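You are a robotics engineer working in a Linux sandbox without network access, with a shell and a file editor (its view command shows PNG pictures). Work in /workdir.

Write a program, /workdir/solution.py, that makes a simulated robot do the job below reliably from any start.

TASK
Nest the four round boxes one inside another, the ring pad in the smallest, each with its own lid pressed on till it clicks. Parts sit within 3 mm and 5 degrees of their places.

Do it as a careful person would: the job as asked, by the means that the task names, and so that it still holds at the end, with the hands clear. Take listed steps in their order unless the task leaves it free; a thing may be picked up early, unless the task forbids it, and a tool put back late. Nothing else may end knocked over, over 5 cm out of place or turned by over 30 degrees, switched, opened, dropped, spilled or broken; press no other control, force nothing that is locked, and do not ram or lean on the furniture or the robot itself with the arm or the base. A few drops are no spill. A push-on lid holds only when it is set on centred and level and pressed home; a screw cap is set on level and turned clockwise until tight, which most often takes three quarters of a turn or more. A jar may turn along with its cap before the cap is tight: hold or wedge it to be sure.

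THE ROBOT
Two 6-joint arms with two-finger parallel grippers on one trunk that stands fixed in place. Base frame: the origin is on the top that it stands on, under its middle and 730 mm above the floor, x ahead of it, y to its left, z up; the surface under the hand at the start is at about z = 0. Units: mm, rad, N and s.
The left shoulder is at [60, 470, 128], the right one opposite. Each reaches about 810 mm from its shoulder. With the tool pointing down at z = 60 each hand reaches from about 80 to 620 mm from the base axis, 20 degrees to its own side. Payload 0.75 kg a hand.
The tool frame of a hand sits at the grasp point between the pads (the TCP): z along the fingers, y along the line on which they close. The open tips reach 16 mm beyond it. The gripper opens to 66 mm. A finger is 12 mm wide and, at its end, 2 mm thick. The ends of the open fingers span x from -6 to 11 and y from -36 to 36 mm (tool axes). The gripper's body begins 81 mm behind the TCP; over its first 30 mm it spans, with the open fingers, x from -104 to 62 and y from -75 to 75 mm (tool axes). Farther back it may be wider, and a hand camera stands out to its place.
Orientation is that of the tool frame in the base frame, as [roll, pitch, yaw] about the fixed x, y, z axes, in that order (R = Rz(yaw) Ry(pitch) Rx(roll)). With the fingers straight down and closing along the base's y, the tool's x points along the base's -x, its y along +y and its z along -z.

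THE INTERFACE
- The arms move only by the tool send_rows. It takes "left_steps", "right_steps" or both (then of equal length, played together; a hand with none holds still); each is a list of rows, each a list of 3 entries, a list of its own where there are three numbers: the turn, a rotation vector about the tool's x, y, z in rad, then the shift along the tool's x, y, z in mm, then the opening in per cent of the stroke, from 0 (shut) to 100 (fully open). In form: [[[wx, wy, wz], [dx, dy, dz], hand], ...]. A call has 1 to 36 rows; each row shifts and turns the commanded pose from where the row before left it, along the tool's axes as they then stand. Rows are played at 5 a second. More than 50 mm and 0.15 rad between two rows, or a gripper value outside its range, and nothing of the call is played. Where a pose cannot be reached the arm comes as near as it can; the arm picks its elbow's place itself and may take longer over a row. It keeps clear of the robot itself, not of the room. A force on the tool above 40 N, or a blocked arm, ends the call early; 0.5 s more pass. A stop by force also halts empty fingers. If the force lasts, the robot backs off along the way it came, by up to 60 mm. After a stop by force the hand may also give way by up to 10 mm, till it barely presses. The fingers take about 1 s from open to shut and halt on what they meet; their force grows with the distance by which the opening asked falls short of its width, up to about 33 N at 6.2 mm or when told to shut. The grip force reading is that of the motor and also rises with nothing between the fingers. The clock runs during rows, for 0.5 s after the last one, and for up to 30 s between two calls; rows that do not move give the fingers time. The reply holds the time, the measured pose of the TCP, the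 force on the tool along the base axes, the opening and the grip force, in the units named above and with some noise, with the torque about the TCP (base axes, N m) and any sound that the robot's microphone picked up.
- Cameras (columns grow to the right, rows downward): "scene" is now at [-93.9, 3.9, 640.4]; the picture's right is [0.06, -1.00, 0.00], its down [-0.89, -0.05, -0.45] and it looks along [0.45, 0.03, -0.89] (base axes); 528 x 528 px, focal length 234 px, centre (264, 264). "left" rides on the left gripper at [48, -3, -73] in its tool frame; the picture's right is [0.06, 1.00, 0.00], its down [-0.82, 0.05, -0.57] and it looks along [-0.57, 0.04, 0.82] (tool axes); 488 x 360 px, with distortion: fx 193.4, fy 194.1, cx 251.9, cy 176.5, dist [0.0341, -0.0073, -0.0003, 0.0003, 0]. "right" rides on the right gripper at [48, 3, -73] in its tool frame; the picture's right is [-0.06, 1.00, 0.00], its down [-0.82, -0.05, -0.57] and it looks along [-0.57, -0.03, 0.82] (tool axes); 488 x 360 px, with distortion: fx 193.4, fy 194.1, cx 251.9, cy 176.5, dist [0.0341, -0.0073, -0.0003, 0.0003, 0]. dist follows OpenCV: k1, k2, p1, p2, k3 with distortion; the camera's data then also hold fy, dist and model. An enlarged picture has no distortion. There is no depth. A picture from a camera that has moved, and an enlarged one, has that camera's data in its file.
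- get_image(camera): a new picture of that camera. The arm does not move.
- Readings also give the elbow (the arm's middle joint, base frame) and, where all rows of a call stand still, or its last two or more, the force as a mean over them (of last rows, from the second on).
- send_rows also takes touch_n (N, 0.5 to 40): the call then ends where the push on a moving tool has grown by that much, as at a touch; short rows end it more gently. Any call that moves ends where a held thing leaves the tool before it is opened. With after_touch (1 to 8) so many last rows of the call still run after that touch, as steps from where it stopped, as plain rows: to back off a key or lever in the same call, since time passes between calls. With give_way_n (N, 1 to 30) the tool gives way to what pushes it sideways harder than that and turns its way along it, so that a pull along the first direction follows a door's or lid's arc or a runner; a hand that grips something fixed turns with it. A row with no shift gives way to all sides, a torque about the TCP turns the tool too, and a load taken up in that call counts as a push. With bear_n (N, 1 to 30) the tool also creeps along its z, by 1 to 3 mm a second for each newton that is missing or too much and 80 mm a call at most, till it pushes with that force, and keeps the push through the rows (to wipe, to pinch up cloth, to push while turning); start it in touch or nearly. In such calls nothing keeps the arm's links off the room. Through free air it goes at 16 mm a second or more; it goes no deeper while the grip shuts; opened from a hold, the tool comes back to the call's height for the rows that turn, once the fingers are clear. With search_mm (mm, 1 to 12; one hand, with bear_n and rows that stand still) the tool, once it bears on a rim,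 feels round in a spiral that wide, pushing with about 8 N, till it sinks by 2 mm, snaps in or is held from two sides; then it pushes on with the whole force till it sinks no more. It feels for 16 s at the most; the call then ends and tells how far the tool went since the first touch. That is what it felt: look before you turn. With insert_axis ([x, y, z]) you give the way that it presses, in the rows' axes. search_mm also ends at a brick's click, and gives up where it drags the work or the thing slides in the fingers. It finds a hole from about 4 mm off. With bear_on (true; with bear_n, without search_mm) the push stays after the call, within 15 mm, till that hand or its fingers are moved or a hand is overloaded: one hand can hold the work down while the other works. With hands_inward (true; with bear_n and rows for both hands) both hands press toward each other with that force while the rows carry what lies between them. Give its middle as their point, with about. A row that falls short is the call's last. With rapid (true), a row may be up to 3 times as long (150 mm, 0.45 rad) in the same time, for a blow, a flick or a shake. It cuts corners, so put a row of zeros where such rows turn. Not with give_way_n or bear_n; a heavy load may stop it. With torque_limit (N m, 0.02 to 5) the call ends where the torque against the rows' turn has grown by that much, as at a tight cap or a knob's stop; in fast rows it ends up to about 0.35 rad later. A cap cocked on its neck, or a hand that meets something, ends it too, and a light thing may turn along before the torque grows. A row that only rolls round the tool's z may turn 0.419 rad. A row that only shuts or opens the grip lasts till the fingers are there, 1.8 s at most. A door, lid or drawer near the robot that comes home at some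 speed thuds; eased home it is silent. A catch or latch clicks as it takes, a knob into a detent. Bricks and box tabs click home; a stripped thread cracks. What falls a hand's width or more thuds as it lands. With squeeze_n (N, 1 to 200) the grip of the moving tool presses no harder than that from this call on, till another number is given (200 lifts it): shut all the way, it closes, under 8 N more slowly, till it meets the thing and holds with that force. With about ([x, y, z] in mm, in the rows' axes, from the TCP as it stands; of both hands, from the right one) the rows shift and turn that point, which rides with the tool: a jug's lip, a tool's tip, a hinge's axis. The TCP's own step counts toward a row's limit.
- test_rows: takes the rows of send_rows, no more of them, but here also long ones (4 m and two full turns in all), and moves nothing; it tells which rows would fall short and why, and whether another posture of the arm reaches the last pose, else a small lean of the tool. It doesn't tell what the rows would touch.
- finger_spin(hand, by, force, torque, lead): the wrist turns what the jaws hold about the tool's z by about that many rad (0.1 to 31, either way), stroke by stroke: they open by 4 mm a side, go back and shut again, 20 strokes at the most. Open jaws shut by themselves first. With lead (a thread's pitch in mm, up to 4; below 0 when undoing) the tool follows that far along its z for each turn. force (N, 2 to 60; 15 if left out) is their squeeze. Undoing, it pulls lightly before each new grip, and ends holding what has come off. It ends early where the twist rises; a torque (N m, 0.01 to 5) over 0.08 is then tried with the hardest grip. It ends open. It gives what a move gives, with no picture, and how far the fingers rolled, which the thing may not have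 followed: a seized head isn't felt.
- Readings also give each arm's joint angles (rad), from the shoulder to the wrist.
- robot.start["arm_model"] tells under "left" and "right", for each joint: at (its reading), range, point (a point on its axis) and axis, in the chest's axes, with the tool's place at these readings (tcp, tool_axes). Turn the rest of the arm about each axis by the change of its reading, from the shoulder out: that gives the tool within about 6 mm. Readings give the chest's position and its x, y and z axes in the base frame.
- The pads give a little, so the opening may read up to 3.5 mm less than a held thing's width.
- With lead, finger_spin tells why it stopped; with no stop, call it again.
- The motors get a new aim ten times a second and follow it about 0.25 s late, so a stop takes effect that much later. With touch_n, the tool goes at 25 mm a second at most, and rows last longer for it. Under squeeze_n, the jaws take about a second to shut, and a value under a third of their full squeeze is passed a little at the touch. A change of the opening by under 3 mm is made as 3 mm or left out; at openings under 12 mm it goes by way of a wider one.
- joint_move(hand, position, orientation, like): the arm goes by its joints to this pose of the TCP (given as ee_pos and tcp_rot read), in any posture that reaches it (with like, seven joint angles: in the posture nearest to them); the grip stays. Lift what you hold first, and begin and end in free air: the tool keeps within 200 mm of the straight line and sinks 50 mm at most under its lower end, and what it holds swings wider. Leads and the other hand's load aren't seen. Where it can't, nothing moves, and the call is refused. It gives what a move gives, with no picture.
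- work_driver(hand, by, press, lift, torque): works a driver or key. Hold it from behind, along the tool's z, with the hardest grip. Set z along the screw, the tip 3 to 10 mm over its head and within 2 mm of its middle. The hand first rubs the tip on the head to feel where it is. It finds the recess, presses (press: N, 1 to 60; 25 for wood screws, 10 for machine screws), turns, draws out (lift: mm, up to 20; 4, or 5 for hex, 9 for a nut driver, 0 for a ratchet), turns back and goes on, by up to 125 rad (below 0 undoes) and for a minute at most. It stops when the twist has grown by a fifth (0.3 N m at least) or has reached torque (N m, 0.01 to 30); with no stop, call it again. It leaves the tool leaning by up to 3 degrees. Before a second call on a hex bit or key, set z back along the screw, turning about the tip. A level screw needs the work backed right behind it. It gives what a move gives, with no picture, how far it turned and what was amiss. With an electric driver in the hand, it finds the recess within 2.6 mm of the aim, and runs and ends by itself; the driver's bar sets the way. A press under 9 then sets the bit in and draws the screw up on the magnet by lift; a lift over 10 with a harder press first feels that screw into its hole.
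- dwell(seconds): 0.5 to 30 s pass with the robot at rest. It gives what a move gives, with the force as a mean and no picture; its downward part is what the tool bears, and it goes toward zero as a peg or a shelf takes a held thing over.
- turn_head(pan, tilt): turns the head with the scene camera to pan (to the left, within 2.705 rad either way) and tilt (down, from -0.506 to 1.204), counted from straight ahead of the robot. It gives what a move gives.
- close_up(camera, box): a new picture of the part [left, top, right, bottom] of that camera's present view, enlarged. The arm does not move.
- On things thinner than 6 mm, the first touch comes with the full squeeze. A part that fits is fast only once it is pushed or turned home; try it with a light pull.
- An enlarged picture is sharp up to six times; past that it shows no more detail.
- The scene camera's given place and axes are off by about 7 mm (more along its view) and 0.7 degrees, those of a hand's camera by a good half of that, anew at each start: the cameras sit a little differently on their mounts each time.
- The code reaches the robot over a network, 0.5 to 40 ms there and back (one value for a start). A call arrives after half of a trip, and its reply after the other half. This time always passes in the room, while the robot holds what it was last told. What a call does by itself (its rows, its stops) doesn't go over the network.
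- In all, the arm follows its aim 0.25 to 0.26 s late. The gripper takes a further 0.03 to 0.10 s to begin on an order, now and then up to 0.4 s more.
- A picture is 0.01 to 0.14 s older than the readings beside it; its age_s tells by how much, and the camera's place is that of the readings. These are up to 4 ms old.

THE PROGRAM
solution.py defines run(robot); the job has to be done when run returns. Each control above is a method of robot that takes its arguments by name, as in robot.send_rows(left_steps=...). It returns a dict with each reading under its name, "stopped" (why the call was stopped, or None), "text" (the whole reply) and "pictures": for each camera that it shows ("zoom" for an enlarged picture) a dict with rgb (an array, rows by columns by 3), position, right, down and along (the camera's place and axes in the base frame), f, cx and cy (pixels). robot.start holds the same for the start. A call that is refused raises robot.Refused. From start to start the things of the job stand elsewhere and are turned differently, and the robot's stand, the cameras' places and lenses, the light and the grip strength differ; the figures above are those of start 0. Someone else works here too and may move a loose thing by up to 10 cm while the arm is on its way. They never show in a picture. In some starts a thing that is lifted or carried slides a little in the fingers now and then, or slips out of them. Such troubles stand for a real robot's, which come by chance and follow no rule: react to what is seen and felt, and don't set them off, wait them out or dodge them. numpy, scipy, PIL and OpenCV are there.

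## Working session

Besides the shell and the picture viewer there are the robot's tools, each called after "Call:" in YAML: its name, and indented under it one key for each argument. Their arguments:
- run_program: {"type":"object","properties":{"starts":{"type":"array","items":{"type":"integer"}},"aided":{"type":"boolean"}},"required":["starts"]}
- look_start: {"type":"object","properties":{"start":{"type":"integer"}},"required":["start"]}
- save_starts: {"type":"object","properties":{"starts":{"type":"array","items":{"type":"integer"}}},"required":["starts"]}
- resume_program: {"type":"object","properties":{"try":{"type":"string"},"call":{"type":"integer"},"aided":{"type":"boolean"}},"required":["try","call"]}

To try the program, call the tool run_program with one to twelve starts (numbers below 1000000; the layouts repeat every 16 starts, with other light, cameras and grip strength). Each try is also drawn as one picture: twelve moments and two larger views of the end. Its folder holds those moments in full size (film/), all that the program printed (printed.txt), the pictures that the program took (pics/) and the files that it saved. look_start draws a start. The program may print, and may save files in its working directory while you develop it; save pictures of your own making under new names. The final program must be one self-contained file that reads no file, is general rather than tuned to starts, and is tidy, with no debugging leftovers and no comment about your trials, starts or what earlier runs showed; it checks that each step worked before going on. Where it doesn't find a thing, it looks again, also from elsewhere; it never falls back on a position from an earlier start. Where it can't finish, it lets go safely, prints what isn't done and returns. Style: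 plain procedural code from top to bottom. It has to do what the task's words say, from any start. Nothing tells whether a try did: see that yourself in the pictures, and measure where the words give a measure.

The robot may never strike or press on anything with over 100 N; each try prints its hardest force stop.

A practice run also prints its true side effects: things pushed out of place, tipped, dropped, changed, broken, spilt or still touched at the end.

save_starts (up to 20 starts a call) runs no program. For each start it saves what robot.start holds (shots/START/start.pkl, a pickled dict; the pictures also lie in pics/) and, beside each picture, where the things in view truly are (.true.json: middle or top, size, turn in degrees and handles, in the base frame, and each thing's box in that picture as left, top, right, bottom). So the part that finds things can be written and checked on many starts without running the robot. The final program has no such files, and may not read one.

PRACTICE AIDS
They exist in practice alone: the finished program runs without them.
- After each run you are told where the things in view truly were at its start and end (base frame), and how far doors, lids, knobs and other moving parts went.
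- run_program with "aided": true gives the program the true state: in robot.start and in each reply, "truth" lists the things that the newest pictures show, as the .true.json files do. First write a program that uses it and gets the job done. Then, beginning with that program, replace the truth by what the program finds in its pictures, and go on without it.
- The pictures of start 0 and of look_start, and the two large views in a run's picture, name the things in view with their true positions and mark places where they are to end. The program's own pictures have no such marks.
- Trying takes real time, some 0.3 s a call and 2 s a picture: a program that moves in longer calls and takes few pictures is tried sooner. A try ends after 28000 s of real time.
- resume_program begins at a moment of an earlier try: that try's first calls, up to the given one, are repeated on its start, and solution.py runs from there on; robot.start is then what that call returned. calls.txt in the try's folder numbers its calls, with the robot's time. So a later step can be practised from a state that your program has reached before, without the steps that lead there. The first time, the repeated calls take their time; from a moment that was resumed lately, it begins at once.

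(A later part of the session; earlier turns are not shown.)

```bash
cd /workdir; cat src/p1.py
```

```text
"""Nest four round boxes, the ring pad in the smallest, and press each lid on till it clicks.

One Kalman filter holds the poses of all parts, the pose of the scene camera and the errors of both arms.
Every picture updates it by the outlines of the parts. Lengths are in mm, angles in rad.
"""
from types import SimpleNamespace as Record

import cv2
import numpy as np
from scipy.linalg import block_diag
from scipy.spatial.transform import Rotation

UP = np.array([0.0, 0.0, 1.0])
BOARD = 9.0
FLOOR = 3.0
KNOB_R, KNOB_H = 8.0, 14.0
POST_R = 32.0
WOOD = np.array([1.0, 0.85, 0.6])
# Radius at the foot, radius at the top, inner radius, height.
SHAPES = {
    'teal box': (76.0, 75.75, 73.3, 95.35), 'pink box': (58.05, 57.75, 55.0, 72.3),
    'yellow box': (40.0, 39.6, 36.95, 49.2), 'purple box': (21.9, 21.7, 18.95, 25.75),
    'teal lid': (79.25, 79.35, 0, 22.25), 'pink lid': (61.15, 61.35, 0, 20.15),
    'yellow lid': (43.2, 43.45, 0, 17.0), 'purple lid': (24.8, 25.2, 0, 13.4),
    'grey pad': (17.55, 17.4, 0, 19.0)}
# Middle and spread of the hue in degrees, and the saturations between which the colour fades in.
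COLOURS = {'teal': (183, 35, 0.15, 0.40), 'pink': (-10, 28, 0.12, 0.25), 'yellow': (43, 30, 0.35, 0.55),
           'purple': (-78, 50, 0.08, 0.24), 'wood': (38, 18, 0.15, 0.22)}
JOINTS = [0, 1, 3, 4, 5, 6]
TIP = np.array([2.5, 0.0, 16.0])
WRIST = 216.0
REACH = 575.0
SHY = 9.0
LEANS = np.radians([0, 5, -5, 10, -10, 15, -15, 20, 25, 30, 35])
STROKE = 66.0
# Doubt about an arm: joint zeros, sag, base shift and turn, tool shift and turn, and what holds only nearby.
ARM_DOUBT = np.repeat([0.035, 0.015, 7.0, 0.01, 1.0, 0.008, 0.25, 0.001], [6, 4, 3, 3, 3, 3, 3, 3])


# ---------------------------------------------------------------- geometry

def turn(vector):
    return cv2.Rodrigues(np.array(vector, float))[0]


def turn_vector(matrix):
    return Rotation.from_matrix(matrix).as_rotvec()


def length(v):
    return np.linalg.norm(v, axis=-1)


def unit(v):
    return v / np.maximum(length(v), 1e-12)[..., None]


def level(v):
    return v * [1, 1, 0]


def angle_between(a, b):
    return np.arctan2(length(np.cross(a, b)), a @ b)


def turn_onto(a, b):
    return turn(unit(np.cross(a, b)) * angle_between(a, b))


def cross_matrix(v):
    return np.array([[0, -v[2], v[1]], [v[2], 0, -v[0]], [-v[1], v[0], 0]])


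def nearest_rotation(columns):
    u, _, vt = np.linalg.svd(np.array(columns, float).T)
    return u @ vt


def ramp(x, low, high):
    return np.clip((x - low) / (high - low), 0, 1)


def aim(bearing, lean=0.0):
    """Tool axes with the fingers pointing down and leaning towards the bearing."""
    return turn(bearing * UP) @ turn([0, -lean, 0]) @ np.diag([-1.0, 1.0, -1.0])


def twist_at(p, axes):
    """Turns shifts along the axes and turns about them at p into a motion about the origin."""
    twist = np.zeros((6, 6))
    twist[:3, :3] = twist[3:, 3:] = axes
    twist[:3, 3:] = cross_matrix(p) @ axes
    return twist


def finger_points(gap, side, taper=0.37, last=84):
    """Edges of a finger, from the point midway between the tips, in tool axes."""
    back = np.arange(0, last + 1, 7.0)
    inner = [np.c_[x * np.minimum(5 + 0.37 * back, 29), side * (gap / 2 + 0.1 * back), -back] for x in (-1, 1)]
    outer = [np.c_[x * np.minimum(5 + taper * back, 29), side * (gap / 2 + np.minimum(1 + 0.42 * back, 26)), -back]
             for x in (-1, 1)]
    return np.vstack(inner + outer)


def body_points():
    """The gripper's rail, camera and camera mount, from the point midway between the tips."""
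    rail = [(x, y, z) for x in (-33, 0, 33) for y in np.linspace(-75, 75, 7) for z in (-84, -120)]
    cameras = [(x, y, z) for x, low in ((60, -86), (-70, -95), (-106, -95)) for y in (-24, 0, 24) for z in (low, -150)]
    return np.array(rail + cameras, float)


# ---------------------------------------------------------------- the arms' model

def read_pose(hand, q):
    """The TCP, the tool's axes, and the joints' axes and places, as the motors tell them."""
    R, shift, axes, points = np.eye(3), np.zeros(3), [], []
    for axis, point, angle in zip(hand.axes, hand.points, q - hand.at):
        axes.append(R @ axis)
        points.append(R @ point + shift)
        step = turn(axis * angle)
        shift = R @ (point - step @ point) + shift
        R = R @ step
    return R @ hand.tcp + shift, R @ hand.tool, np.array(axes), np.array(points)


def weight_levers(hand, q):
    p, _, axes, points = read_pose(hand, q)
    return np.cross(axes[1:5], np.array([points[4], points[4], p, p]) - points[1:5])[:, 2] / 400


def true_pose(hand, q):
    """Like read_pose, but for the point between the fingertips and with the arm's errors as far as known."""
    e = hand.errors
    p, R, axes, points = read_pose(hand, q + e[:6] + np.r_[0, e[6:10] * weight_levers(hand, q), 0])
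    base = turn(e[13:16])
    shift = hand.shoulder - base @ hand.shoulder + e[10:13]
    return (base @ (p + R @ (TIP + e[16:19])) + shift + e[22:25], turn(e[25:28]) @ base @ R @ turn(e[19:22]),
            axes @ base.T, points @ base.T + shift)


def jacobian(p, axes, points):
    return np.vstack([np.cross(axes, p - points).T, axes.T])


def solve(pose_of, hand, p, R, q):
    """Joint angles near q that give this pose."""
    for _ in range(40):
        p_now, R_now, axes, points = pose_of(hand, q)
        step = np.linalg.solve(jacobian(p_now, axes, points), np.r_[p - p_now, turn_vector(R @ R_now.T)])
        q = q + step / max(1, np.abs(step).max() / 0.3)
        q[2] = max(q[2], 0.06)
        if np.abs(step).max() < 2e-5:
            break
    return q


# ---------------------------------------------------------------- the filter

def new_slot(world, doubt):
    start = len(world.state)
    world.state = np.r_[world.state, np.zeros(len(doubt))]
    world.cov = block_diag(world.cov, np.diag(np.square(doubt)))
    return slice(start, len(world.state))


def loosen(world, thing, doubt):
    """Forget how well the thing's pose was known."""
    world.cov[thing.slot, :] = world.cov[:, thing.slot] = 0
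    world.cov[thing.slot, thing.slot] = np.diag(np.square(doubt))


def put(world, thing, p, R, doubt, holder=None):
    """Give a thing a new pose, from now on at rest or fixed to the holder."""
    if holder is not None:
        p, R = holder.R.T @ (p - holder.p), holder.R.T @ R
    thing.holder, thing.base = holder, R
    world.state[thing.slot] = np.r_[p, 0, 0, 0]
    loosen(world, thing, doubt)
    refresh(world)


def pin(world, thing, entry, value, doubt):
    """Tell the filter one entry of a thing's pose."""
    i = thing.slot.start + entry
    gain = world.cov[:, i] / (world.cov[i, i] + doubt ** 2)
    world.state = world.state + gain * (value - world.state[i])
    world.cov = world.cov - np.outer(gain, world.cov[i])
    refresh(world)


def refresh(world):
    """Work out every pose from the filter's state, and how it changes with the state."""
    for hand in world.hands:
        hand.errors = world.state[hand.slot]
        hand.p, hand.R, axes, hand.joints = true_pose(hand, hand.q)
        joints = jacobian(np.zeros(3), axes, hand.joints)
        hand.twist = np.zeros((6, len(world.state)))
        hand.twist[:, hand.slot] = np.hstack([joints, joints[:, 1:5] * weight_levers(hand, hand.q),
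                                              twist_at(hand.shoulder, np.eye(3)), twist_at(hand.p, hand.R),
                                              twist_at(hand.p, np.eye(3))])
        hand.eye.p, hand.eye.R = hand.p + hand.R @ hand.mount.p, hand.R @ hand.mount.R
        hand.eye.twist = hand.twist
    for thing in [world.eye, *world.parts.values()]:
        state, holder = world.state[thing.slot], thing.holder
        thing.p, thing.R = state[:3].copy(), turn(state[3:]) @ thing.base
        thing.twist = np.zeros((6, len(world.state)))
        if holder is not None:
            thing.p, thing.R = holder.p + holder.R @ thing.p, holder.R @ thing.R
            thing.twist += holder.twist
        thing.twist[:, thing.slot] = twist_at(thing.p, np.eye(3) if holder is None else holder.R)


def new_part(world, name):
    colour, kind = name.split()
    r, top, inner, h = SHAPES[name]
    return Record(name=name, colour=colour, kind=kind, r=r, top=top, inner=inner, h=h, under=0.0, known=False,
                  placed=False, not_at=[], holder=None, base=np.eye(3), slot=new_slot(world, np.ones(6)))


def new_hand(world, name):
    start = world.robot.start
    model, chest = start['arm_model'][name], np.array(start['chest position'])
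    points = np.array(model['point'])[JOINTS] + chest
    p = np.array(start[name + '_ee_pos'])
    R = Rotation.from_euler('xyz', start[name + '_tcp_rot']).as_matrix()
    eye = given_eye(start['pictures'][name])
    return Record(name=name, axes=unit(np.array(model['axis'])[JOINTS]), points=points, shoulder=points[1],
                  at=np.array(model['at'])[JOINTS], q=np.array(model['at'])[JOINTS],
                  tcp=np.array(model['tcp']) + chest, tool=nearest_rotation(model['tool_axes']),
                  mount=Record(p=R.T @ (eye.p - p) - TIP, R=R.T @ eye.R), eye=Record(name=name),
                  slot=new_slot(world, ARM_DOUBT), opening=STROKE, gap=STROKE, load=None, grasp=None, parked=True,
                  ready=False, friction=new_friction())


def new_world(robot):
    world = Record(robot=robot, state=np.zeros(0), cov=np.zeros((0, 0)), clicked=False, repeats=0)
    world.gains = {name: white_balance(picture) for name, picture in robot.start['pictures'].items()}
    world.hands = [new_hand(world, name) for name in ('left', 'right')]
    world.parts = {name: new_part(world, name) for name in SHAPES}
    world.eye = Record(name='scene', slot=new_slot(world, np.ones(6)))
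    eye = given_eye(robot.start['pictures']['scene'])
    put(world, world.eye, eye.p, eye.R, [6, 6, 7, 0.01, 0.01, 0.01])
    return world


def known_parts(world):
    return [part for part in world.parts.values() if part.known]


def names(parts):
    return [part.name for part in parts]


def floor_of(box):
    return box.p + FLOOR * UP


def rim_of(box):
    return box.p + box.h * UP


def tilt_of(part):
    return angle_between(part.R[:, 2], UP)


def apart(a, b):
    return length(level(a - b))


def is_inside(part, box):
    return part.r < box.inner and apart(part.p, box.p) < box.inner - part.r + 4 and part.holder is None


def container_of(world, part):
    boxes = [box for box in known_parts(world) if is_inside(part, box)]
    return min(boxes, key=lambda box: box.r, default=None)


def stands_at(world, part, height):
    """Tell whether the part stands level at this height, and if so let the filter know."""
    if tilt_of(part) > 0.07 or abs(part.p[2] - part.under - height) > 4:
        return False
    for entry, value, doubt in ((2, height + part.under, 0.3), (3, 0, 0.002), (4, 0, 0.002)):
        pin(world, part, entry, value, doubt)
    return True


# ---------------------------------------------------------------- pictures

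def given_eye(picture):
    return Record(p=np.array(picture['position'], float),
                  R=nearest_rotation([picture['right'], picture['down'], picture['along']]))


def hue_and_saturation(rgb):
    a = rgb[..., 0] - (rgb[..., 1] + rgb[..., 2]) / 2
    b = (rgb[..., 1] - rgb[..., 2]) * 0.866
    return np.degrees(np.arctan2(b, a)), np.hypot(a, b) / (rgb.max(-1) + 12)


def white_balance(picture):
    """Gains that give the wooden board in front of the robot its usual colour."""
    view = new_view(picture, given_eye(picture))
    pixels = project(view, np.mgrid[150:430:4.0, -300:300:4.0, BOARD:BOARD + 1].reshape(3, -1).T)
    pixels = pixels[np.all((pixels > 0) & (pixels < view.rgb.shape[1::-1]), axis=1)]
    rgb = sample(cv2.GaussianBlur(view.rgb, (0, 0), 1), pixels[None])[0]
    hue, saturation = hue_and_saturation(rgb)
    wood = rgb[(hue > 18) & (hue < 58) & (saturation > 0.14) & (saturation < 0.54) & (rgb[:, 0] > 70)]
    gain = WOOD / np.median(wood / wood[:, :1], axis=0) if len(wood) > 100 else np.ones(3)
    return (gain / gain.mean()).astype(np.float32)


def likeness(rgb, colour):
    hue, saturation = hue_and_saturation(rgb)
    if colour == 'grey':
        warm = np.maximum(ramp(np.abs(hue - 40), 85, 45), ramp(saturation, 0.12, 0.07))
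        return ramp(saturation, 0.25, 0.15) * warm * ramp(rgb.max(-1), 45, 70)
    middle, spread, low, high = COLOURS[colour]
    off = np.abs((hue - middle + 180) % 360 - 180)
    return ramp(off, 1.3 * spread, 0.6 * spread) * ramp(saturation, low, high)


def new_view(picture, eye, gain=1.0):
    dist = picture.get('dist')
    return Record(eye=eye, rgb=cv2.GaussianBlur(picture['rgb'].astype(np.float32), (0, 0), 0.6) * gain,
                  f=np.array([picture['f'], picture.get('fy', picture['f'])]),
                  centre=np.array([picture['cx'], picture['cy']]) - 0.5,
                  dist=np.zeros(5) if dist is None else np.array(dist))


def project(view, points):
    local = (points - view.eye.p) @ view.eye.R
    xy = local[..., :2] / np.maximum(local[..., 2:], 1.0)
    k1, k2, p1, p2, _ = view.dist
    x, y = xy[..., 0], xy[..., 1]
    rr = np.minimum(x * x + y * y, 3.5)
    radial = 1 + k1 * rr + k2 * rr * rr
    bent = np.stack([x * radial + 2 * p1 * x * y + p2 * (rr + 2 * x * x),
                     y * radial + p1 * (rr + 2 * y * y) + 2 * p2 * x * y], -1)
    return bent * view.f + view.centre


def sample(image, pixels):
    pixels = pixels.astype(np.float32)
    return cv2.remap(image, pixels[..., 0], pixels[..., 1], cv2.INTER_LINEAR, borderMode=cv2.BORDER_REPLICATE)


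def fill_hull(mask, pixels):
    corners = cv2.convexHull(np.round(pixels.clip(-5000, 5000) * 16).astype(np.int32))
    cv2.fillConvexPoly(mask, corners, 255, cv2.LINE_AA, 4)


def robot_mask(world, view):
    """Where the robot itself, or the picture's border, hides the scene."""
    mask = np.zeros(view.rgb.shape[:2], np.uint8)
    cube = np.array([(x, y, z) for x in (-1, 1) for y in (-1, 1) for z in (-1, 1)])
    for hand in world.hands:
        own = view.eye is hand.eye
        solids = [finger_points(hand.gap, side, 0.2, 70 if own else 84) @ hand.R.T + hand.p for side in (-1, 1)]
        if not own:
            wrist, elbow = hand.joints[4], hand.joints[2]
            solids += [body_points() @ hand.R.T + hand.p, np.vstack([wrist + 25 * cube, elbow + 25 * cube]),
                       np.vstack([wrist + 30 * cube, hand.p - 130 * hand.R[:, 2] + 30 * cube])]
        for points in solids:
            if own or np.all((points - view.eye.p) @ view.eye.R[:, 2] > 10):
                fill_hull(mask, project(view, points))
    mask[[0, -1]] = mask[:, [0, -1]] = 255
    return cv2.dilate(mask, np.ones((9, 9))).astype(np.float32) / 255


def take(world, eye, points=None):
    """A new view from this eye, enlarged to the part of it that shows the points."""
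    whole = new_view(world.robot.start['pictures'][eye.name], eye)
    size = np.array(whole.rgb.shape[1::-1])
    share = 1.0
    if points is not None:
        pixels = project(whole, points).clip(0, size)
        share = max(np.max((np.ptp(pixels, axis=0) + 6) / size), 1 / 6 if eye is world.eye else 0.4)
    if share > 0.7:
        picture = world.robot.get_image(camera=eye.name)['pictures'][eye.name]
    else:
        corner = np.clip((pixels.min(0) + pixels.max(0) - share * size) / 2, 0, (1 - share) * size)
        box = np.r_[corner, corner + share * size].round().astype(int).tolist()
        picture = world.robot.close_up(camera=eye.name, box=box)['pictures']['zoom']
    view = new_view(picture, eye, world.gains[eye.name])
    view.hidden = robot_mask(world, view)
    return view


def around(part, margin):
    """Points that enclose a part."""
    angle = np.arange(12) * np.pi / 6
    ring = np.c_[np.cos(angle), np.sin(angle), 0 * angle] * (part.r + margin)
    return np.vstack([ring - margin / 2 * UP, ring + (part.h + margin / 2) * UP]) @ part.R.T + part.p


# ---------------------------------------------------------------- outlines

def outline(part, eye, count=120):
    """Visible edge points, their directions, steps towards the coloured side, and the sort of each edge."""
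    axis = part.R[:, 2]
    angle = np.linspace(0, 2 * np.pi, count, endpoint=False)
    out = np.outer(np.cos(angle), part.R[:, 0]) + np.outer(np.sin(angle), part.R[:, 1])
    along = np.cross(axis, out)
    facing = np.sum(out * unit(eye.p - part.p - part.r * out), axis=1)
    top = part.p + part.h * axis
    back, front = facing < -0.02, facing > 0.05
    pieces = [(top + part.top * out[back], along[back], -out[back], 'rim' if part.inner else 'plain')]
    if not part.under:
        pieces.append((part.p + part.r * out[front], along[front], axis + 0 * out[front], 'plain'))
    if part.kind == 'box':
        pieces += [(top + part.inner * out[half], along[half], out[half], sort)
                   for half, sort in ((~front, 'rim'), (front, 'plain'))]
    if part.kind == 'lid':
        pieces.append((top + part.top * out[front], along[front], -out[front], 'trim'))
    sight = eye.p - part.p
    sight = sight - axis * (sight @ axis)
    if length(sight) > 1.2 * part.r:
        heights = np.linspace(0.1, 0.9, max(3, int(part.h / part.r * count / 9)))[:, None] * part.h
        cos = part.r / length(sight)
        for side in (-1, 1):
            normal = cos * unit(sight) + side * np.sqrt(1 - cos * cos) * np.cross(axis, unit(sight))
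            flank = part.p + part.r * normal + heights * axis
            pieces.append((flank, axis + 0 * flank, 0 * flank - normal, 'plain'))
    sort = np.concatenate([np.full(len(piece[0]), piece[3]) for piece in pieces])
    return [np.concatenate([piece[i] for piece in pieces]) for i in range(3)] + [sort]


def hidden_by(part, eye, points, knob_only=False, margin=1.0):
    """Which points lie behind the part, as seen from the eye."""
    start = (points - part.p) @ part.R
    step = (eye.p - part.p) @ part.R - start
    solids = [] if knob_only else [(part.r + margin, -part.under, part.h + margin)]
    if part.kind == 'lid':
        solids.append((KNOB_R + margin, part.h, part.h + KNOB_H + margin))
    hidden = np.zeros(len(points), bool)
    rise = np.where(np.abs(step[:, 2]) < 1e-6, 1e-6, step[:, 2])
    for radius, low, high in solids:
        t0, t1 = np.sort(np.clip([(low - start[:, 2]) / rise, (high - start[:, 2]) / rise], 0, 1), axis=0)
        nearest = np.clip(-np.sum(start[:, :2] * step[:, :2], 1) / (length(step[:, :2]) ** 2 + 1e-9), t0, t1)
        least, first, last = [length(start[:, :2] + t[:, None] * step[:, :2]) for t in (nearest, t0, t1)]
        hit = (t1 > t0) & (least < radius)
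        hidden |= hit & (np.maximum(first, last) > part.inner - margin) if part.kind == 'box' else hit
    return hidden


def find_edges(view, part, others, reach):
    """Look for the part's edges within reach (mm) of where they should be."""
    scale = view.f[0] / max((part.p + part.h * part.R[:, 2] - view.eye.p) @ view.eye.R[:, 2], 60)
    reach = round(float(np.clip(reach * scale, 2, 40)))
    points, along, inward, sort = outline(part, view.eye)
    pixels = project(view, points)
    keep = sample(view.hidden, pixels[None])[0] < 0.1
    for other in others:
        if keep.any():
            keep &= ~hidden_by(other, view.eye, points, other is part)
    if not keep.any():
        return None
    points, along, inward, sort, pixels = points[keep], along[keep], inward[keep], sort[keep], pixels[keep]
    tangent = unit(project(view, points + 0.1 * along) - pixels)
    normal = tangent[:, ::-1] * [1, -1]
    normal *= -np.sign(np.sum(normal * (project(view, points + 0.1 * inward) - pixels), 1))[:, None]
    slope = np.stack([np.sum(normal * (project(view, points + 0.1 * e) - pixels), 1) for e in np.eye(3)], 1) / 0.1
    trim = round(max(3.5, 2.5 + 1.2 * scale) * 2)
    steps = np.arange(-2 * reach - 8, 2 * reach + trim + 2) / 2
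    line = pixels[:, None] + steps[:, None] * normal[:, None]
    strips = [sample(view.rgb, line + k * tangent[:, None]) for k in (-1.5, 0, 1.5)]
    profile = sum(strips) / 3
    like = likeness(profile, part.colour)
    change = np.pad(length(profile[:, 2:] - profile[:, :-2]) / (profile[:, 1:-1].mean(2) + 30), ((0, 0), (1, 1)))
    inside = np.max([np.roll(like, k, 1) for k in (2, 3, 5)], axis=0)
    outside = np.minimum(np.roll(like, -3, 1), np.roll(like, -5, 1))
    both_sides = np.minimum(np.roll(like, 6, 1), np.roll(like, -trim, 1))
    drop = np.where(sort[:, None] == 'trim', both_sides, inside - outside)
    strength = cv2.blur(change, (3, 1)) * (sample(view.hidden, line) < 0.5)
    best = (drop.clip(0) * strength * (np.abs(steps) <= reach) / (1 + (steps / reach) ** 2)).argmax(1)
    rows = np.arange(len(best))
    # The two edges of a rim that looks thin blur into one, so its middle is measured.
    width = (part.top - part.inner) * np.abs(np.sum(slope * inward, 1))
    thin = (sort == 'rim') & (width < 3.6)
    span = np.arange(-10, 5)
    window = rows[:, None], (best[:, None] + span).clip(0, len(steps) - 1)
    counts = span >= -4 - 2 * np.where(thin, width, 0)[:, None]
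    weight = counts * change[window] ** np.where(thin, 1, 2)[:, None]
    offset = np.sum(weight * steps[window[1]], 1) / (weight.sum(1) + 1e-9) + thin * width / 2
    across = length(strips[0] - strips[2]) / 3 / (profile.mean(2) + 30)
    good = (drop[rows, best] > 0.35) & (strength[rows, best] > 0.03)
    good &= np.sum(counts * across[window], 1) < 0.55 * np.sum(counts * change[window], 1)
    faint = thin | (like[:, np.abs(steps) <= 3].min(1) > 0.5) & (part.kind != 'pad')
    motion = np.hstack([slope, np.cross(points, slope)])[good] @ (part.twist - view.eye.twist)
    return Record(part=part, expected=np.sum(good | ~faint), motion=motion, offset=offset[good],
                  reach=np.full(good.sum(), reach), tolerance=max(1.0, 0.35 * scale),
                  view=view, pixels=pixels[good], normal=normal[good],  # trace(
                  noise=np.hypot(1.0 + thin[good], 0.7 * length(slope[good])))


def fit(world, views, parts, reaches):
    """Update the filter till the parts' outlines meet the edges. Notes for each part how many of them do."""
    prior, stiffness = world.state.copy(), np.linalg.inv(world.cov)
    for reach in reaches:
        found = [find_edges(view, part, known_parts(world), reach) for view in views for part in parts]
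        found = [edges for edges in found if edges is not None]
        motion = np.vstack([np.zeros((0, len(prior)))] + [edges.motion for edges in found])
        offset, noise, widest = [np.concatenate([[]] + [getattr(edges, key) for edges in found])
                                 for key in ('offset', 'noise', 'reach')]
        step = np.zeros(len(prior))
        for share in np.geomspace(1, 0.15, 6):
            scale = np.maximum(share * widest, 0.5 * noise)
            weight = 1 / (noise * (1 + ((offset - motion @ step) / scale) ** 2)) ** 2
            information = motion.T @ (motion * weight[:, None]) + stiffness
            step = np.linalg.solve(information, motion.T @ (weight * offset) - stiffness @ (world.state - prior))
        world.state = world.state + step
        refresh(world)
    cov = np.linalg.inv(information)
    world.cov = (cov + cov.T) / 2
    for part in parts:
        own = [edges for edges in found if edges.part is part]
        part.expected = sum(edges.expected for edges in own)
        part.met = sum(np.sum(np.abs(edges.offset - edges.motion @ step) < edges.tolerance) for edges in own)
    trace_fit(world, views, parts, found, step)


# ---------------------------------------------------------------- finding things

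def template(part, towards):
    """For feet seen from these directions: points that have the part's colour, and points that have not."""
    def ring(radius, height, half_angle, count, side=1):
        angle = np.linspace(-half_angle, half_angle, count)
        return np.c_[side * radius * np.cos(angle), radius * np.sin(angle), np.full(count, height)]
    plain = [ring(part.r + 5, 0, 1.3, 8), ring(part.r + 5, part.h, 1.3, 8, -1)]
    if part.kind == 'box':
        coloured = [ring(part.r, share * part.h, 1.2, 7) for share in (0.2, 0.5, 0.8)]
        coloured.append(ring(part.r - 1.5, part.h, 1.4, 5, -1))
        plain += [ring(0.7 * part.r, part.h, 2.8, 9), ring(0.3 * part.r, part.h, 2.4, 4)]
    else:
        coloured = [ring(0.85 * part.r, part.h, 2.9, 14), ring(0.55 * part.r, part.h, 2.0, 6),
                    ring(part.r, part.h / 2, 1.2, 5)]
    axes = np.stack([towards, np.cross(UP, towards), UP + 0 * towards], 1)
    return np.vstack(coloured) @ axes, np.vstack(plain) @ axes


def candidates(world, views, part):
    """The likeliest places of a part: on the table, or in a box that has room for it."""
    feet = np.mgrid[40:660:5.0, -520:520:5.0, BOARD:BOARD + 1].reshape(3, -1).T
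    others = [other for other in known_parts(world) if other is not part]
    for other in others:
        feet = feet[apart(feet, other.p) > other.r + part.r - 12]
    for stand, radius in [(0 * UP, POST_R + 20)] + [(hand.shoulder, 80) for hand in world.hands]:
        feet = feet[apart(feet, stand) > radius + part.r]
    best = np.zeros(len(feet))
    for view in views:
        like = likeness(view.rgb, part.colour).astype(np.float32)
        covered = np.zeros(like.shape, np.uint8)
        for other in others:
            if np.all((around(other, 1) - view.eye.p) @ view.eye.R[:, 2] > 10):
                fill_hull(covered, project(view, around(other, 1)))
        clear = (1 - view.hidden) * np.where(covered > 0, like * all(o.colour != part.colour for o in others), 1)
        if part.kind == 'pad':
            clear *= covered == 0
        layers = np.dstack([like * clear, clear]).astype(np.float32)
        near = sample(cv2.dilate(layers[..., 0], np.ones((25, 25))), project(view, feet + [0, 0, part.h / 2])[:, None])
        near = np.nonzero((near[:, 0] > 0.5) | (part.kind == 'box'))[0]
        if len(near):
            shares = []
            for points in template(part, unit(level(view.eye.p - feet[near]))):
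                seen = sample(layers, project(view, feet[near, None] + points))
                shares.append(seen[..., 0].sum(1) / (seen[..., 1].sum(1) + 2))
            best[near] = np.maximum(best[near], shares[0] - shares[1])
    for place in part.not_at:
        best[apart(feet, place) < 0.6 * part.r] *= 0.6
    places = []
    while len(places) < 3 and best.max() > 0.2:
        places.append(feet[best.argmax()])
        best[length(feet - places[-1]) < 0.6 * part.r] = 0
    return places + [floor_of(box) for box in others
                     if box.inner > part.r and not any(is_inside(other, box) for other in others)]


def is_seen(part):
    return part.met >= max(25, 0.45 * part.expected)


def is_missed(part):
    return part.expected >= 40 and part.met < 0.35 * part.expected


def search(world, views, part):
    """Find a part anew, lying flat or tilted, and tell whether that worked."""
    saved, best = (world.state.copy(), world.cov.copy(), part.holder, part.base, part.known), None
    for place in candidates(world, views, part):
        for tilt, favour in ((0.004, 1.1), (0.12, 1.0)):
            world.state, world.cov, part.known = saved[0].copy(), saved[1].copy(), True
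            put(world, part, place + part.under * UP, np.eye(3), [40, 40, 2.5, tilt, tilt, 0.001])
            fit(world, views, [part], (20, 15, 10, 7, 4, 2, 1, 0))
            if is_seen(part) and (best is None or favour * part.met > best[0]):
                best = favour * part.met, part.met, part.expected, world.state, world.cov
        if best is not None and best[1] > 0.7 * best[2] > 30:
            break
    if best is None:
        world.state, world.cov, part.holder, part.base, part.known = saved
    else:
        _, part.met, part.expected, world.state, world.cov = best
    refresh(world)
    return best is not None


def observe(world, views, reach=4):
    """Update everything from the views. Gives the parts that are not where they were thought to be."""
    reaches = [*np.geomspace(reach, 0.8, int(reach ** 0.5) + 2), 0]
    parts = known_parts(world)
    for part in parts:
        world.cov[part.slot, part.slot] += np.diag(np.square([0.05] * 3 + [0.0005] * 3))
    state, cov = world.state.copy(), world.cov.copy()
    fit(world, views, parts, reaches)
    missed = [part for part in parts if is_missed(part)]
    if missed:
        world.state, world.cov = state, cov
        refresh(world)
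        fit(world, views, [part for part in parts if part.name not in names(missed)], reaches)
    return missed


def forget(world, part):
    """Mark a part and what stands in it as to be found anew."""
    for other in [part] + [other for other in known_parts(world) if is_inside(other, part)]:
        other.known = other.placed = False


def search_all(world, views):
    for part in world.parts.values():
        if not part.known:
            search(world, views, part)


def survey(world):
    """Check the whole table with the scene camera, and search for what has moved or is not yet found."""
    world.views = [take(world, world.eye, np.array([(x, side * y, 0) for x in (80, 560) for y in (-15, 440)]))
                   for side in (1, -1)]
    for part in observe(world, world.views):
        if part.holder is None:
            trace('MISSED', part.name, part.met, part.expected)
            forget(world, part)
    search_all(world, world.views)
```

```bash
cd /workdir; cat src/p2.py src/p3.py
```

```text
# ---------------------------------------------------------------- moving

def new_friction():
    """A joint rests short of its command by an offset, a share of its load, and a band in the way it came."""
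    lag = np.array([[0, 0, 2.2], [5.5, -25, 16.3], [-5.2, 0, 6.5], [0, 0, 2.4], [0, 0, 4.1], [0, 0, 2.0]]) / 1000
    return Record(lag=lag, cov=np.array([np.diag(0.2 * np.abs(row) + [0.001, 0, 0]) ** 2 for row in lag]))


def lag_terms(hand, q, way):
    load = np.r_[1, abs(weight_levers(hand, q)[0]), 1, 1, 1, 1]
    return np.c_[np.ones(6), load, load * way]


def command_for(hand, q, way):
    return q + np.sum(hand.friction.lag * lag_terms(hand, q, way), axis=1)


def learn_friction(hand, goal, way):
    friction = hand.friction
    for j, row in enumerate(lag_terms(hand, goal, way)):
        friction.cov[j] += np.diag([0.0005, 0, 0.0002]) ** 2
        if way[j]:
            gain = friction.cov[j] @ row / (row @ friction.cov[j] @ row + 0.0028 ** 2)
            friction.lag[j] += gain * np.clip(goal[j] - hand.q[j], -0.01, 0.01)
            friction.cov[j] -= np.outer(gain, row @ friction.cov[j])


def note(world, reply):
    """Take in a reply's readings."""
    for hand in world.hands:
        R = Rotation.from_euler('xyz', reply[hand.name + '_tcp_rot']).as_matrix()
        q = solve(read_pose, hand, np.array(reply[hand.name + '_ee_pos']), R,
                  np.array(reply[hand.name + '_joint angles'])[JOINTS])
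        keep = 0.85 * np.exp(-length(q - hand.q) / 0.4)
        nearby = slice(hand.slot.stop - 6, hand.slot.stop)
        world.state[nearby] *= keep
        world.cov[nearby, :] *= keep
        world.cov[:, nearby] *= keep
        world.cov[nearby, nearby] += np.diag(ARM_DOUBT[-6:] ** 2) * (1 - keep ** 2)
        hand.q, hand.gap = q, reply[hand.name + '_finger_gap']
        hand.force = np.array(reply[hand.name + '_ft_force'])
    heard = ' '.join(line for line in reply['text'].lower().splitlines() if line.startswith('heard'))
    world.clicked |= 'snap' in heard or 'click' in heard
    refresh(world)


def lose_load(world, hand):
    part, hand.load = hand.load, None
    put(world, part, part.p, np.eye(3), np.ones(6))
    part.known = False


def play(world, hand, commands, **options):
    """Command these joint angles, one set a row."""
    rows = []
    for q in commands:
        p, R = read_pose(hand, q)[:2]
        shift, spin = p - hand.command.p, turn_vector(R @ hand.command.R.T)
        count = int(max(length(shift) / 48, length(spin) / 0.14)) + 1
        for i in range(count):
            axes = turn(spin * i / count) @ hand.command.R
            rows.append([(spin @ axes / count).tolist(), (shift @ axes / count).tolist(), hand.opening / STROKE * 100])
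        hand.command = Record(p=p, R=R, q=q)
    hand.parked = False
    for first in range(0, len(rows), 36):
        reply = world.robot.send_rows(**{hand.name + '_steps': rows[first:first + 36]}, **options)
        note(world, reply)
        if reply['stopped']:
            p, R = read_pose(hand, hand.q)[:2]
            hand.command = Record(p=p, R=R, q=hand.q)
            if hand.load is not None and 'left the tool' in reply['stopped']:
                lose_load(world, hand)
            raise RuntimeError(f"the {hand.name} arm was stopped: {reply['stopped']}")


def follow(world, hand, path, learn=True):
    """Move the joints along the path, leading each by its friction, and leave them at ease."""
    start, turning_point, way = hand.q, hand.q.copy(), np.zeros(6)
    commands = []
    for q in path:
        moving = np.abs(q - turning_point) > 0.0004
        way = np.where(moving, np.sign(q - turning_point), way)
        turning_point = np.where(moving, q, turning_point)
        if not commands:
            commands.append(command_for(hand, start, 0.7 * way))
        commands.append(command_for(hand, q, way))
    play(world, hand, commands + commands[-1:] * 2 + [command_for(hand, path[-1], 0.2 * way)])
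    trace_move(world, hand, start, path[-1], way, commands[-1], learn)
    if learn:
        learn_friction(hand, path[-1], way)


def straight(hand, p, R, speed, start=None):
    """Joint angles along a straight line, one set a row, easing in and out."""
    q = hand.q if start is None else start
    p0, R0 = true_pose(hand, q)[:2]
    spin = turn_vector(R @ R0.T)
    count = int(max(length(p - p0), 250 * length(spin)) / (0.2 * speed) * 1.3) + 2
    path = []
    for t in np.linspace(0, 1, count + 1)[1:]:
        t -= 0.8 * np.sin(2 * np.pi * t) / (2 * np.pi) * (0.4 if t < 0.5 else 1)
        q = solve(true_pose, hand, p0 + t * (p - p0), turn(t * spin) @ R0, q)
        path.append(q)
    return path


def move(world, hand, p, R, speed=60, learn=True):
    follow(world, hand, straight(hand, p, R, speed), learn)


def set_opening(world, hand, opening, **options):
    hand.opening = opening
    play(world, hand, [hand.command.q] * 3, **options)


def bearing_of(hand, p):
    return np.arctan2(*(p - hand.shoulder)[1::-1])


def stretch(hand, p, R):
    return length(p - WRIST * R[:, 2] - hand.shoulder)


def within_reach(hand, p, R):
    """The tool's axes, leaning outwards as far as it takes to reach p."""
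    outwards = turn(0.01 * np.cross(unit(level(p - hand.shoulder)), UP))
    for _ in range(90):
        if stretch(hand, p, R) <= REACH:
            break
        R = outwards @ R
    return R


def safe_height(world, hand):
    """How high the fingertips must be for hand and load to pass over everything."""
    top = max([BOARD] + [part.p[2] + part.h + (KNOB_H if part.kind == 'lid' else 0)
                         for part in known_parts(world) if part.holder is None])
    if hand.load is None:
        return max(top + 35, 140)
    return top + 22 + hand.load.under + np.max((hand.p - hand.load.p) @ hand.load.R[:, 2])


def travel(world, hand, p, R):
    """Go up, across and down to a pose."""
    height = safe_height(world, hand)
    speed = 200 if hand.load is None else 130
    path = [hand.q]
    if hand.p[2] < height - 3:
        above = level(hand.p) + height * UP
        path += straight(hand, above, within_reach(hand, above, hand.R), speed * 0.7)
    above = level(p) + max(height, p[2]) * UP
    bearing = bearing_of(hand, above)
    roll = turn_vector(aim(bearing).T @ turn_onto(R[:, 2], -UP) @ R)[2]
    start, end = path[-1], solve(true_pose, hand, above, within_reach(hand, above, R), np.r_[bearing, 0.2, 1.3, 0, 1.6, roll])
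    count = int(np.max(np.abs(end - start) * [550, 450, 350, 250, 250, 250]) / (0.2 * speed)) + 3
    for t in (1 - np.cos(np.linspace(0, np.pi, count + 1)[1:])) / 2:
        q = start + t * (end - start)
        p_now, R_now = true_pose(hand, q)[:2]
        if p_now[2] < height - 4:
            p_now[2] = height - 4
            q = solve(true_pose, hand, p_now, within_reach(hand, p_now, R_now), q)
        path.append(q)
    if p[2] < height - 1:
        path += straight(hand, p, R, speed * 0.6, path[-1])
    follow(world, hand, path)


def rest_place(hand):
    return hand.shoulder * [1, 1, 0] + [270, -0.04 * hand.shoulder[1], 200]


def park(world, hand):
    """Take a hand out of the way."""
    if not hand.parked:
        travel(world, hand, rest_place(hand) - 16 * UP, aim(0))
        hand.parked = True


def reach_out(world, hand, p, R):
    """Travel to a pose, with the other hand out of the way."""
    for other in world.hands:
        if other is not hand:
            park(world, other)
    travel(world, hand, p, R)


def take_command(world, hand, p):
    """Go to a pose by the joints; that also makes the commanded pose known."""
    R = aim(bearing_of(hand, p))
    note(world, world.robot.joint_move(hand=hand.name, position=p.tolist(),
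                                       orientation=Rotation.from_matrix(R).as_euler('xyz').tolist()))
    hand.command = Record(p=p, R=R, q=solve(read_pose, hand, p, R, hand.q))


def find_fingertips(world, hand):
    """Place the hand's camera by where it sees the corners of the fingertips."""
    for opening, inwards in ((42, 0), (27, 0.25), (52, 0.5), (34, -0.3)):
        take_command(world, hand, rest_place(hand) - [0, inwards * hand.shoulder[1], 0])
        set_opening(world, hand, opening)
        view = new_view(world.robot.close_up(camera=hand.name, box=[150, 70, 350, 218])['pictures']['zoom'], hand.mount)
        rgb = cv2.GaussianBlur(view.rgb, (0, 0), 1.0)
        bright = rgb.max(2)
        between = (np.median(bright[:120]) + np.median(bright[-50:, :60])) / 2
        dark = ((bright < between) & (np.ptp(rgb, axis=2) < 0.25 * bright + 5)).astype(np.float32)
        rays, misfit = [], 0
        for side in (-1, 1):
            corner = project(view, np.array([5, side * hand.gap / 2, 0]))
            wedge = np.zeros((41, 41), np.uint8)
            fill_hull(wedge, project(view, finger_points(hand.gap, side, 0.2, 28)) - corner + 20)
            match = cv2.matchTemplate(dark, wedge.astype(np.float32) / 255, cv2.TM_SQDIFF) / wedge.size
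            left, top = np.maximum(corner - 85, 0).astype(int)
            least, _, at, _ = cv2.minMaxLoc(match[top:top + 130, left:left + 130])
            ray = hand.mount.R @ np.r_[(np.add(at, [left + 20, top + 20]) - view.centre) / view.f, 1]
            rays.append(ray / ray[2])
            misfit = max(misfit, least)
        skew, span, _ = rays[1] - rays[0]
        place = [5, 0, 0] - np.mean(rays, axis=0) * (hand.gap + 0.35) / span
        trace('tips', hand.name, misfit, skew / span, place - hand.mount.p)
        if misfit < 0.08 and abs(skew / span) < 0.03 and length(place - hand.mount.p) < 18:
            hand.mount.p, hand.parked = place, inwards <= 0
            refresh(world)
            return
    raise RuntimeError(f'the {hand.name} camera does not show the fingertips')


# ---------------------------------------------------------------- looking at the work

def look(world, hand, parts, reach=4, scene=False):
    """Measure these parts with a hand's camera, and perhaps the scene camera too. Gives those that are missed."""
    for part in parts:
        world.cov[part.slot, part.slot] += np.diag(np.square([0.3, 0.3, 0, 0, 0, 0]))
    points = np.vstack([around(part, reach + 4) for part in parts])
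    views = [take(world, eye, points) for eye in [hand.eye] + [world.eye] * scene]
    missed = names(observe(world, views, reach))
    for part in parts:  # trace(
        trace('  ', part.name, '%d/%d' % (part.met, part.expected), part.p, 'axis', (part.R[:2, 2] * 1000).round(), *(['held', hand.R.T @ (part.p - hand.p), (hand.R.T @ part.R[:, 2] * 1000)[:2].round()] if part.holder else []))
    return [part for part in parts if part.name in missed]


def check_place(world, hand, part, reach, others=(), scene=False):
    """Measure a part that must be in plain view."""
    look(world, hand, [part, *others], reach, scene)
    if not is_seen(part):
        forget(world, part)
        part.not_at = part.not_at[-1:] + [part.p]
        raise RuntimeError(f'the {part.name} is not where it should be')


def hold_doubt(hand, size):
    """How a load may shift and turn in the fingers."""
    loose = 1 if hand.grasp.side else 0.2
    return size * np.array([1, loose, 1, 0.03 * loose, 0.03, 0.03])


def check_load(world, hand, others=(), reach=4):
    """Measure how the load sits in the fingers, and the parts that it is going to."""
    for wide in (reach, 14):
        loosen(world, hand.load, hold_doubt(hand, wide / 4))
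        missed = look(world, hand, [hand.load, *others], wide, True)
        if hand.load.met > 0.55 * hand.load.expected:
            break
    if hand.gap < 0.4 * hand.grasp.width or missed:
        raise RuntimeError(f'the {(missed or [hand.load])[0].name} is not where it should be')


def find_arm(world, hand):
    """Learn the first of an arm's errors from two wide views of the parts."""
    teal = world.parts['teal box']
    for far in (0, 1):
        p = level(hand.shoulder + (0.55 + 0.12 * far) * (teal.p - hand.shoulder)) + (190 - 30 * far) * UP
        reach_out(world, hand, p, aim(bearing_of(hand, p) + (0.5 - far) * 0.8, 0.1 + 0.1 * far))
        views, state, cov = [take(world, hand.eye)], world.state, world.cov
        for shift in ((0, 0), (18, 0), (-18, 0), (0, 18), (0, -18)):
            world.state, world.cov = state.copy(), cov.copy()
            world.state[hand.slot.start + 10:hand.slot.start + 12] += shift
            refresh(world)
            observe(world, views, 12 if far else 28)
            if sum(part.met for part in known_parts(world)) > 0.6 * sum(part.expected for part in known_parts(world)):
                break
        else:
            world.state, world.cov = state, cov
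            refresh(world)
            raise RuntimeError(f'the {hand.name} camera does not show the parts as the scene camera does')


def look_for(world, part):
    """Search for a part from the scene camera's clear view, and then from above with the hands' cameras."""
    if part.known:
        return
    for hand in world.hands:
        park(world, hand)
    survey(world)
    places = [level(part.p)] + [np.array([x, y, 0]) for y in (0, 180, -180, 320, -320) for x in (220, 440)]
    for place in places:
        hand = min(world.hands, key=lambda hand: apart(hand.shoulder, place))
        p = place + 40 * unit(level(hand.shoulder - place)) + 150 * UP
        R = within_reach(hand, p, aim(bearing_of(hand, p), 0.15))
        if not part.known and hand.ready and p[0] > 150 and 250 < stretch(hand, p, R) <= REACH:
            reach_out(world, hand, p, R)
            views = [take(world, hand.eye)]
            observe(world, views)
            search_all(world, views)
    if not part.known:
        raise RuntimeError(f'the {part.name} is nowhere to be seen')


# ---------------------------------------------------------------- planning

def new_grasp(part, lean, side):
    """A lid is taken by its knob, a wide box by the wall on one side, and a small thing across its top."""
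    if part.kind == 'lid':
        point, width = [0, 0, part.h + 3 + 5 * np.sin(abs(lean))], 2 * KNOB_R
    elif side:
        point, width = [0, side * (part.top + part.inner) / 2, part.h - 11 - part.r / 9], part.top - part.inner
    else:
        point, width = [0, 0, 0.63 * part.h], 2 * part.r
    axes = aim(0, lean)
    return Record(lean=lean, side=side, foot=-(point @ axes), axis=UP @ axes, width=width,
                  opening=width + 15, release=width + 10)


def tool_pose(grasp, bearing, foot, axis=UP):
    """The hand's pose when the part that it holds has this foot and axis."""
    R = aim(bearing, grasp.lean)
    R = turn_onto(R @ grasp.axis, axis) @ R
    return foot - R @ grasp.foot, R


def clearance(world, part, p, R, opening):
    """How far the hand stays from everything but this part."""
    points = np.vstack([finger_points(opening, -1, 0.25), finger_points(opening, 1, 0.25), body_points()]) @ R.T + p
    gaps = [length(level(points)) - POST_R, 3 * (points[:, 2] - BOARD)]
    for other in known_parts(world):
        if other.name != part.name:
            local = (points - other.p) @ other.R
            radius = length(local[:, :2])
            top = other.h + (KNOB_H if other.kind == 'lid' else 0)
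            aside = other.inner - radius if apart(p, other.p) < other.inner else radius - other.r
            gaps.append(np.maximum(aside, local[:, 2] - top))
    return np.min(gaps)


def best_bearing(world, hand, part, grasp, foot, axis, height, opening, shy=0.0):
    """The cost of the best way to hold the part at this place and up to this height above, and its bearing."""
    natural, best = bearing_of(hand, foot), (np.inf, 0.0)
    for off in sorted(np.radians(np.arange(-90, 91, 15)), key=abs):
        cost = 0.5 * off ** 2
        if cost > best[0]:
            break
        p, R = tool_pose(grasp, natural + off, foot, axis)
        p = p + shy * unit(level(foot - p))
        far = max(stretch(hand, p, R), stretch(hand, p + height * UP, R))
        if far < REACH and stretch(hand, p, R) > 200:
            room = clearance(world, part, p, R, opening)
            cost += 3 * ramp(room, 16, 0) ** 2 + 0.3 * ramp(far, 540, REACH)
            if room > 1.5 and cost < best[0]:
                best = cost, natural + off
    return best


def best_plan(world, part, foot, height=30, shy=0.0):
    """The best hand and grasp to take the part to this place. The cost is infinite if there is none."""
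    sides = (-1, 1) if part.kind == 'box' and 2 * part.r > STROKE - 15 else (0,)
    choices = [(hand, new_grasp(part, lean, side)) for lean in LEANS for hand in world.hands for side in sides]
    best = Record(cost=np.inf)
    for hand, grasp in [(part.holder, part.holder.grasp)] if part.holder else choices:
        cost, taking = 8 * grasp.lean ** 2 + 0.15 * hand.parked, None
        if cost < best.cost and not part.holder:
            more, taking = best_bearing(world, hand, part, grasp, part.p, part.R[:, 2], 20, grasp.opening)
            cost += more
        if cost < best.cost:
            more, bearing = best_bearing(world, hand, part, grasp, foot, UP, height, grasp.release, shy)
            if cost + more < best.cost:
                best = Record(cost=cost + more, hand=hand, grasp=grasp, taking=taking, bearing=bearing, foot=foot)
    return best


def free_spots(world, part):
    """Places where the part could stand, each with the share of bare board under it."""
    spots = np.mgrid[100:480:20.0, -340:341:20.0, BOARD:BOARD + 1].reshape(3, -1).T
    for other in known_parts(world):
        if other is not part:
            spots = spots[apart(spots, other.p) > other.r + part.r + 10]
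    spots = spots[length(level(spots)) > POST_R + part.r + 30]
    angle = np.arange(12) * np.pi / 6
    rings = spots[:, None] + min(part.r, 30) * np.c_[np.cos(angle), np.sin(angle), 0 * angle]
    wood = [sample(likeness(view.rgb, 'wood').astype(np.float32) * (1 - view.hidden), project(view, rings))
            for view in world.views]
    return zip(spots + part.under * UP, np.max(wood, axis=0).mean(1))


def best_detour(world, part, *onward):
    """The best plan to stand the part on a free spot, from where it can be taken onward."""
    best = Record(cost=np.inf)
    for spot, wood in sorted(free_spots(world, part), key=lambda pair: apart(pair[0], part.p)):
        cost = 8 * (1 - wood) + apart(spot, part.p) / 200
        if cost < best.cost and onward:
            cost += best_plan(world, Record(**{**vars(part), 'p': spot, 'R': np.eye(3), 'holder': None}), *onward).cost
        if cost < best.cost:
            plan = best_plan(world, part, spot)
            plan.cost += cost
            best = plan if plan.cost < best.cost else best
    if best.cost == np.inf:
        raise RuntimeError(f'no hand can take the {part.name} to its place')
    return best
```

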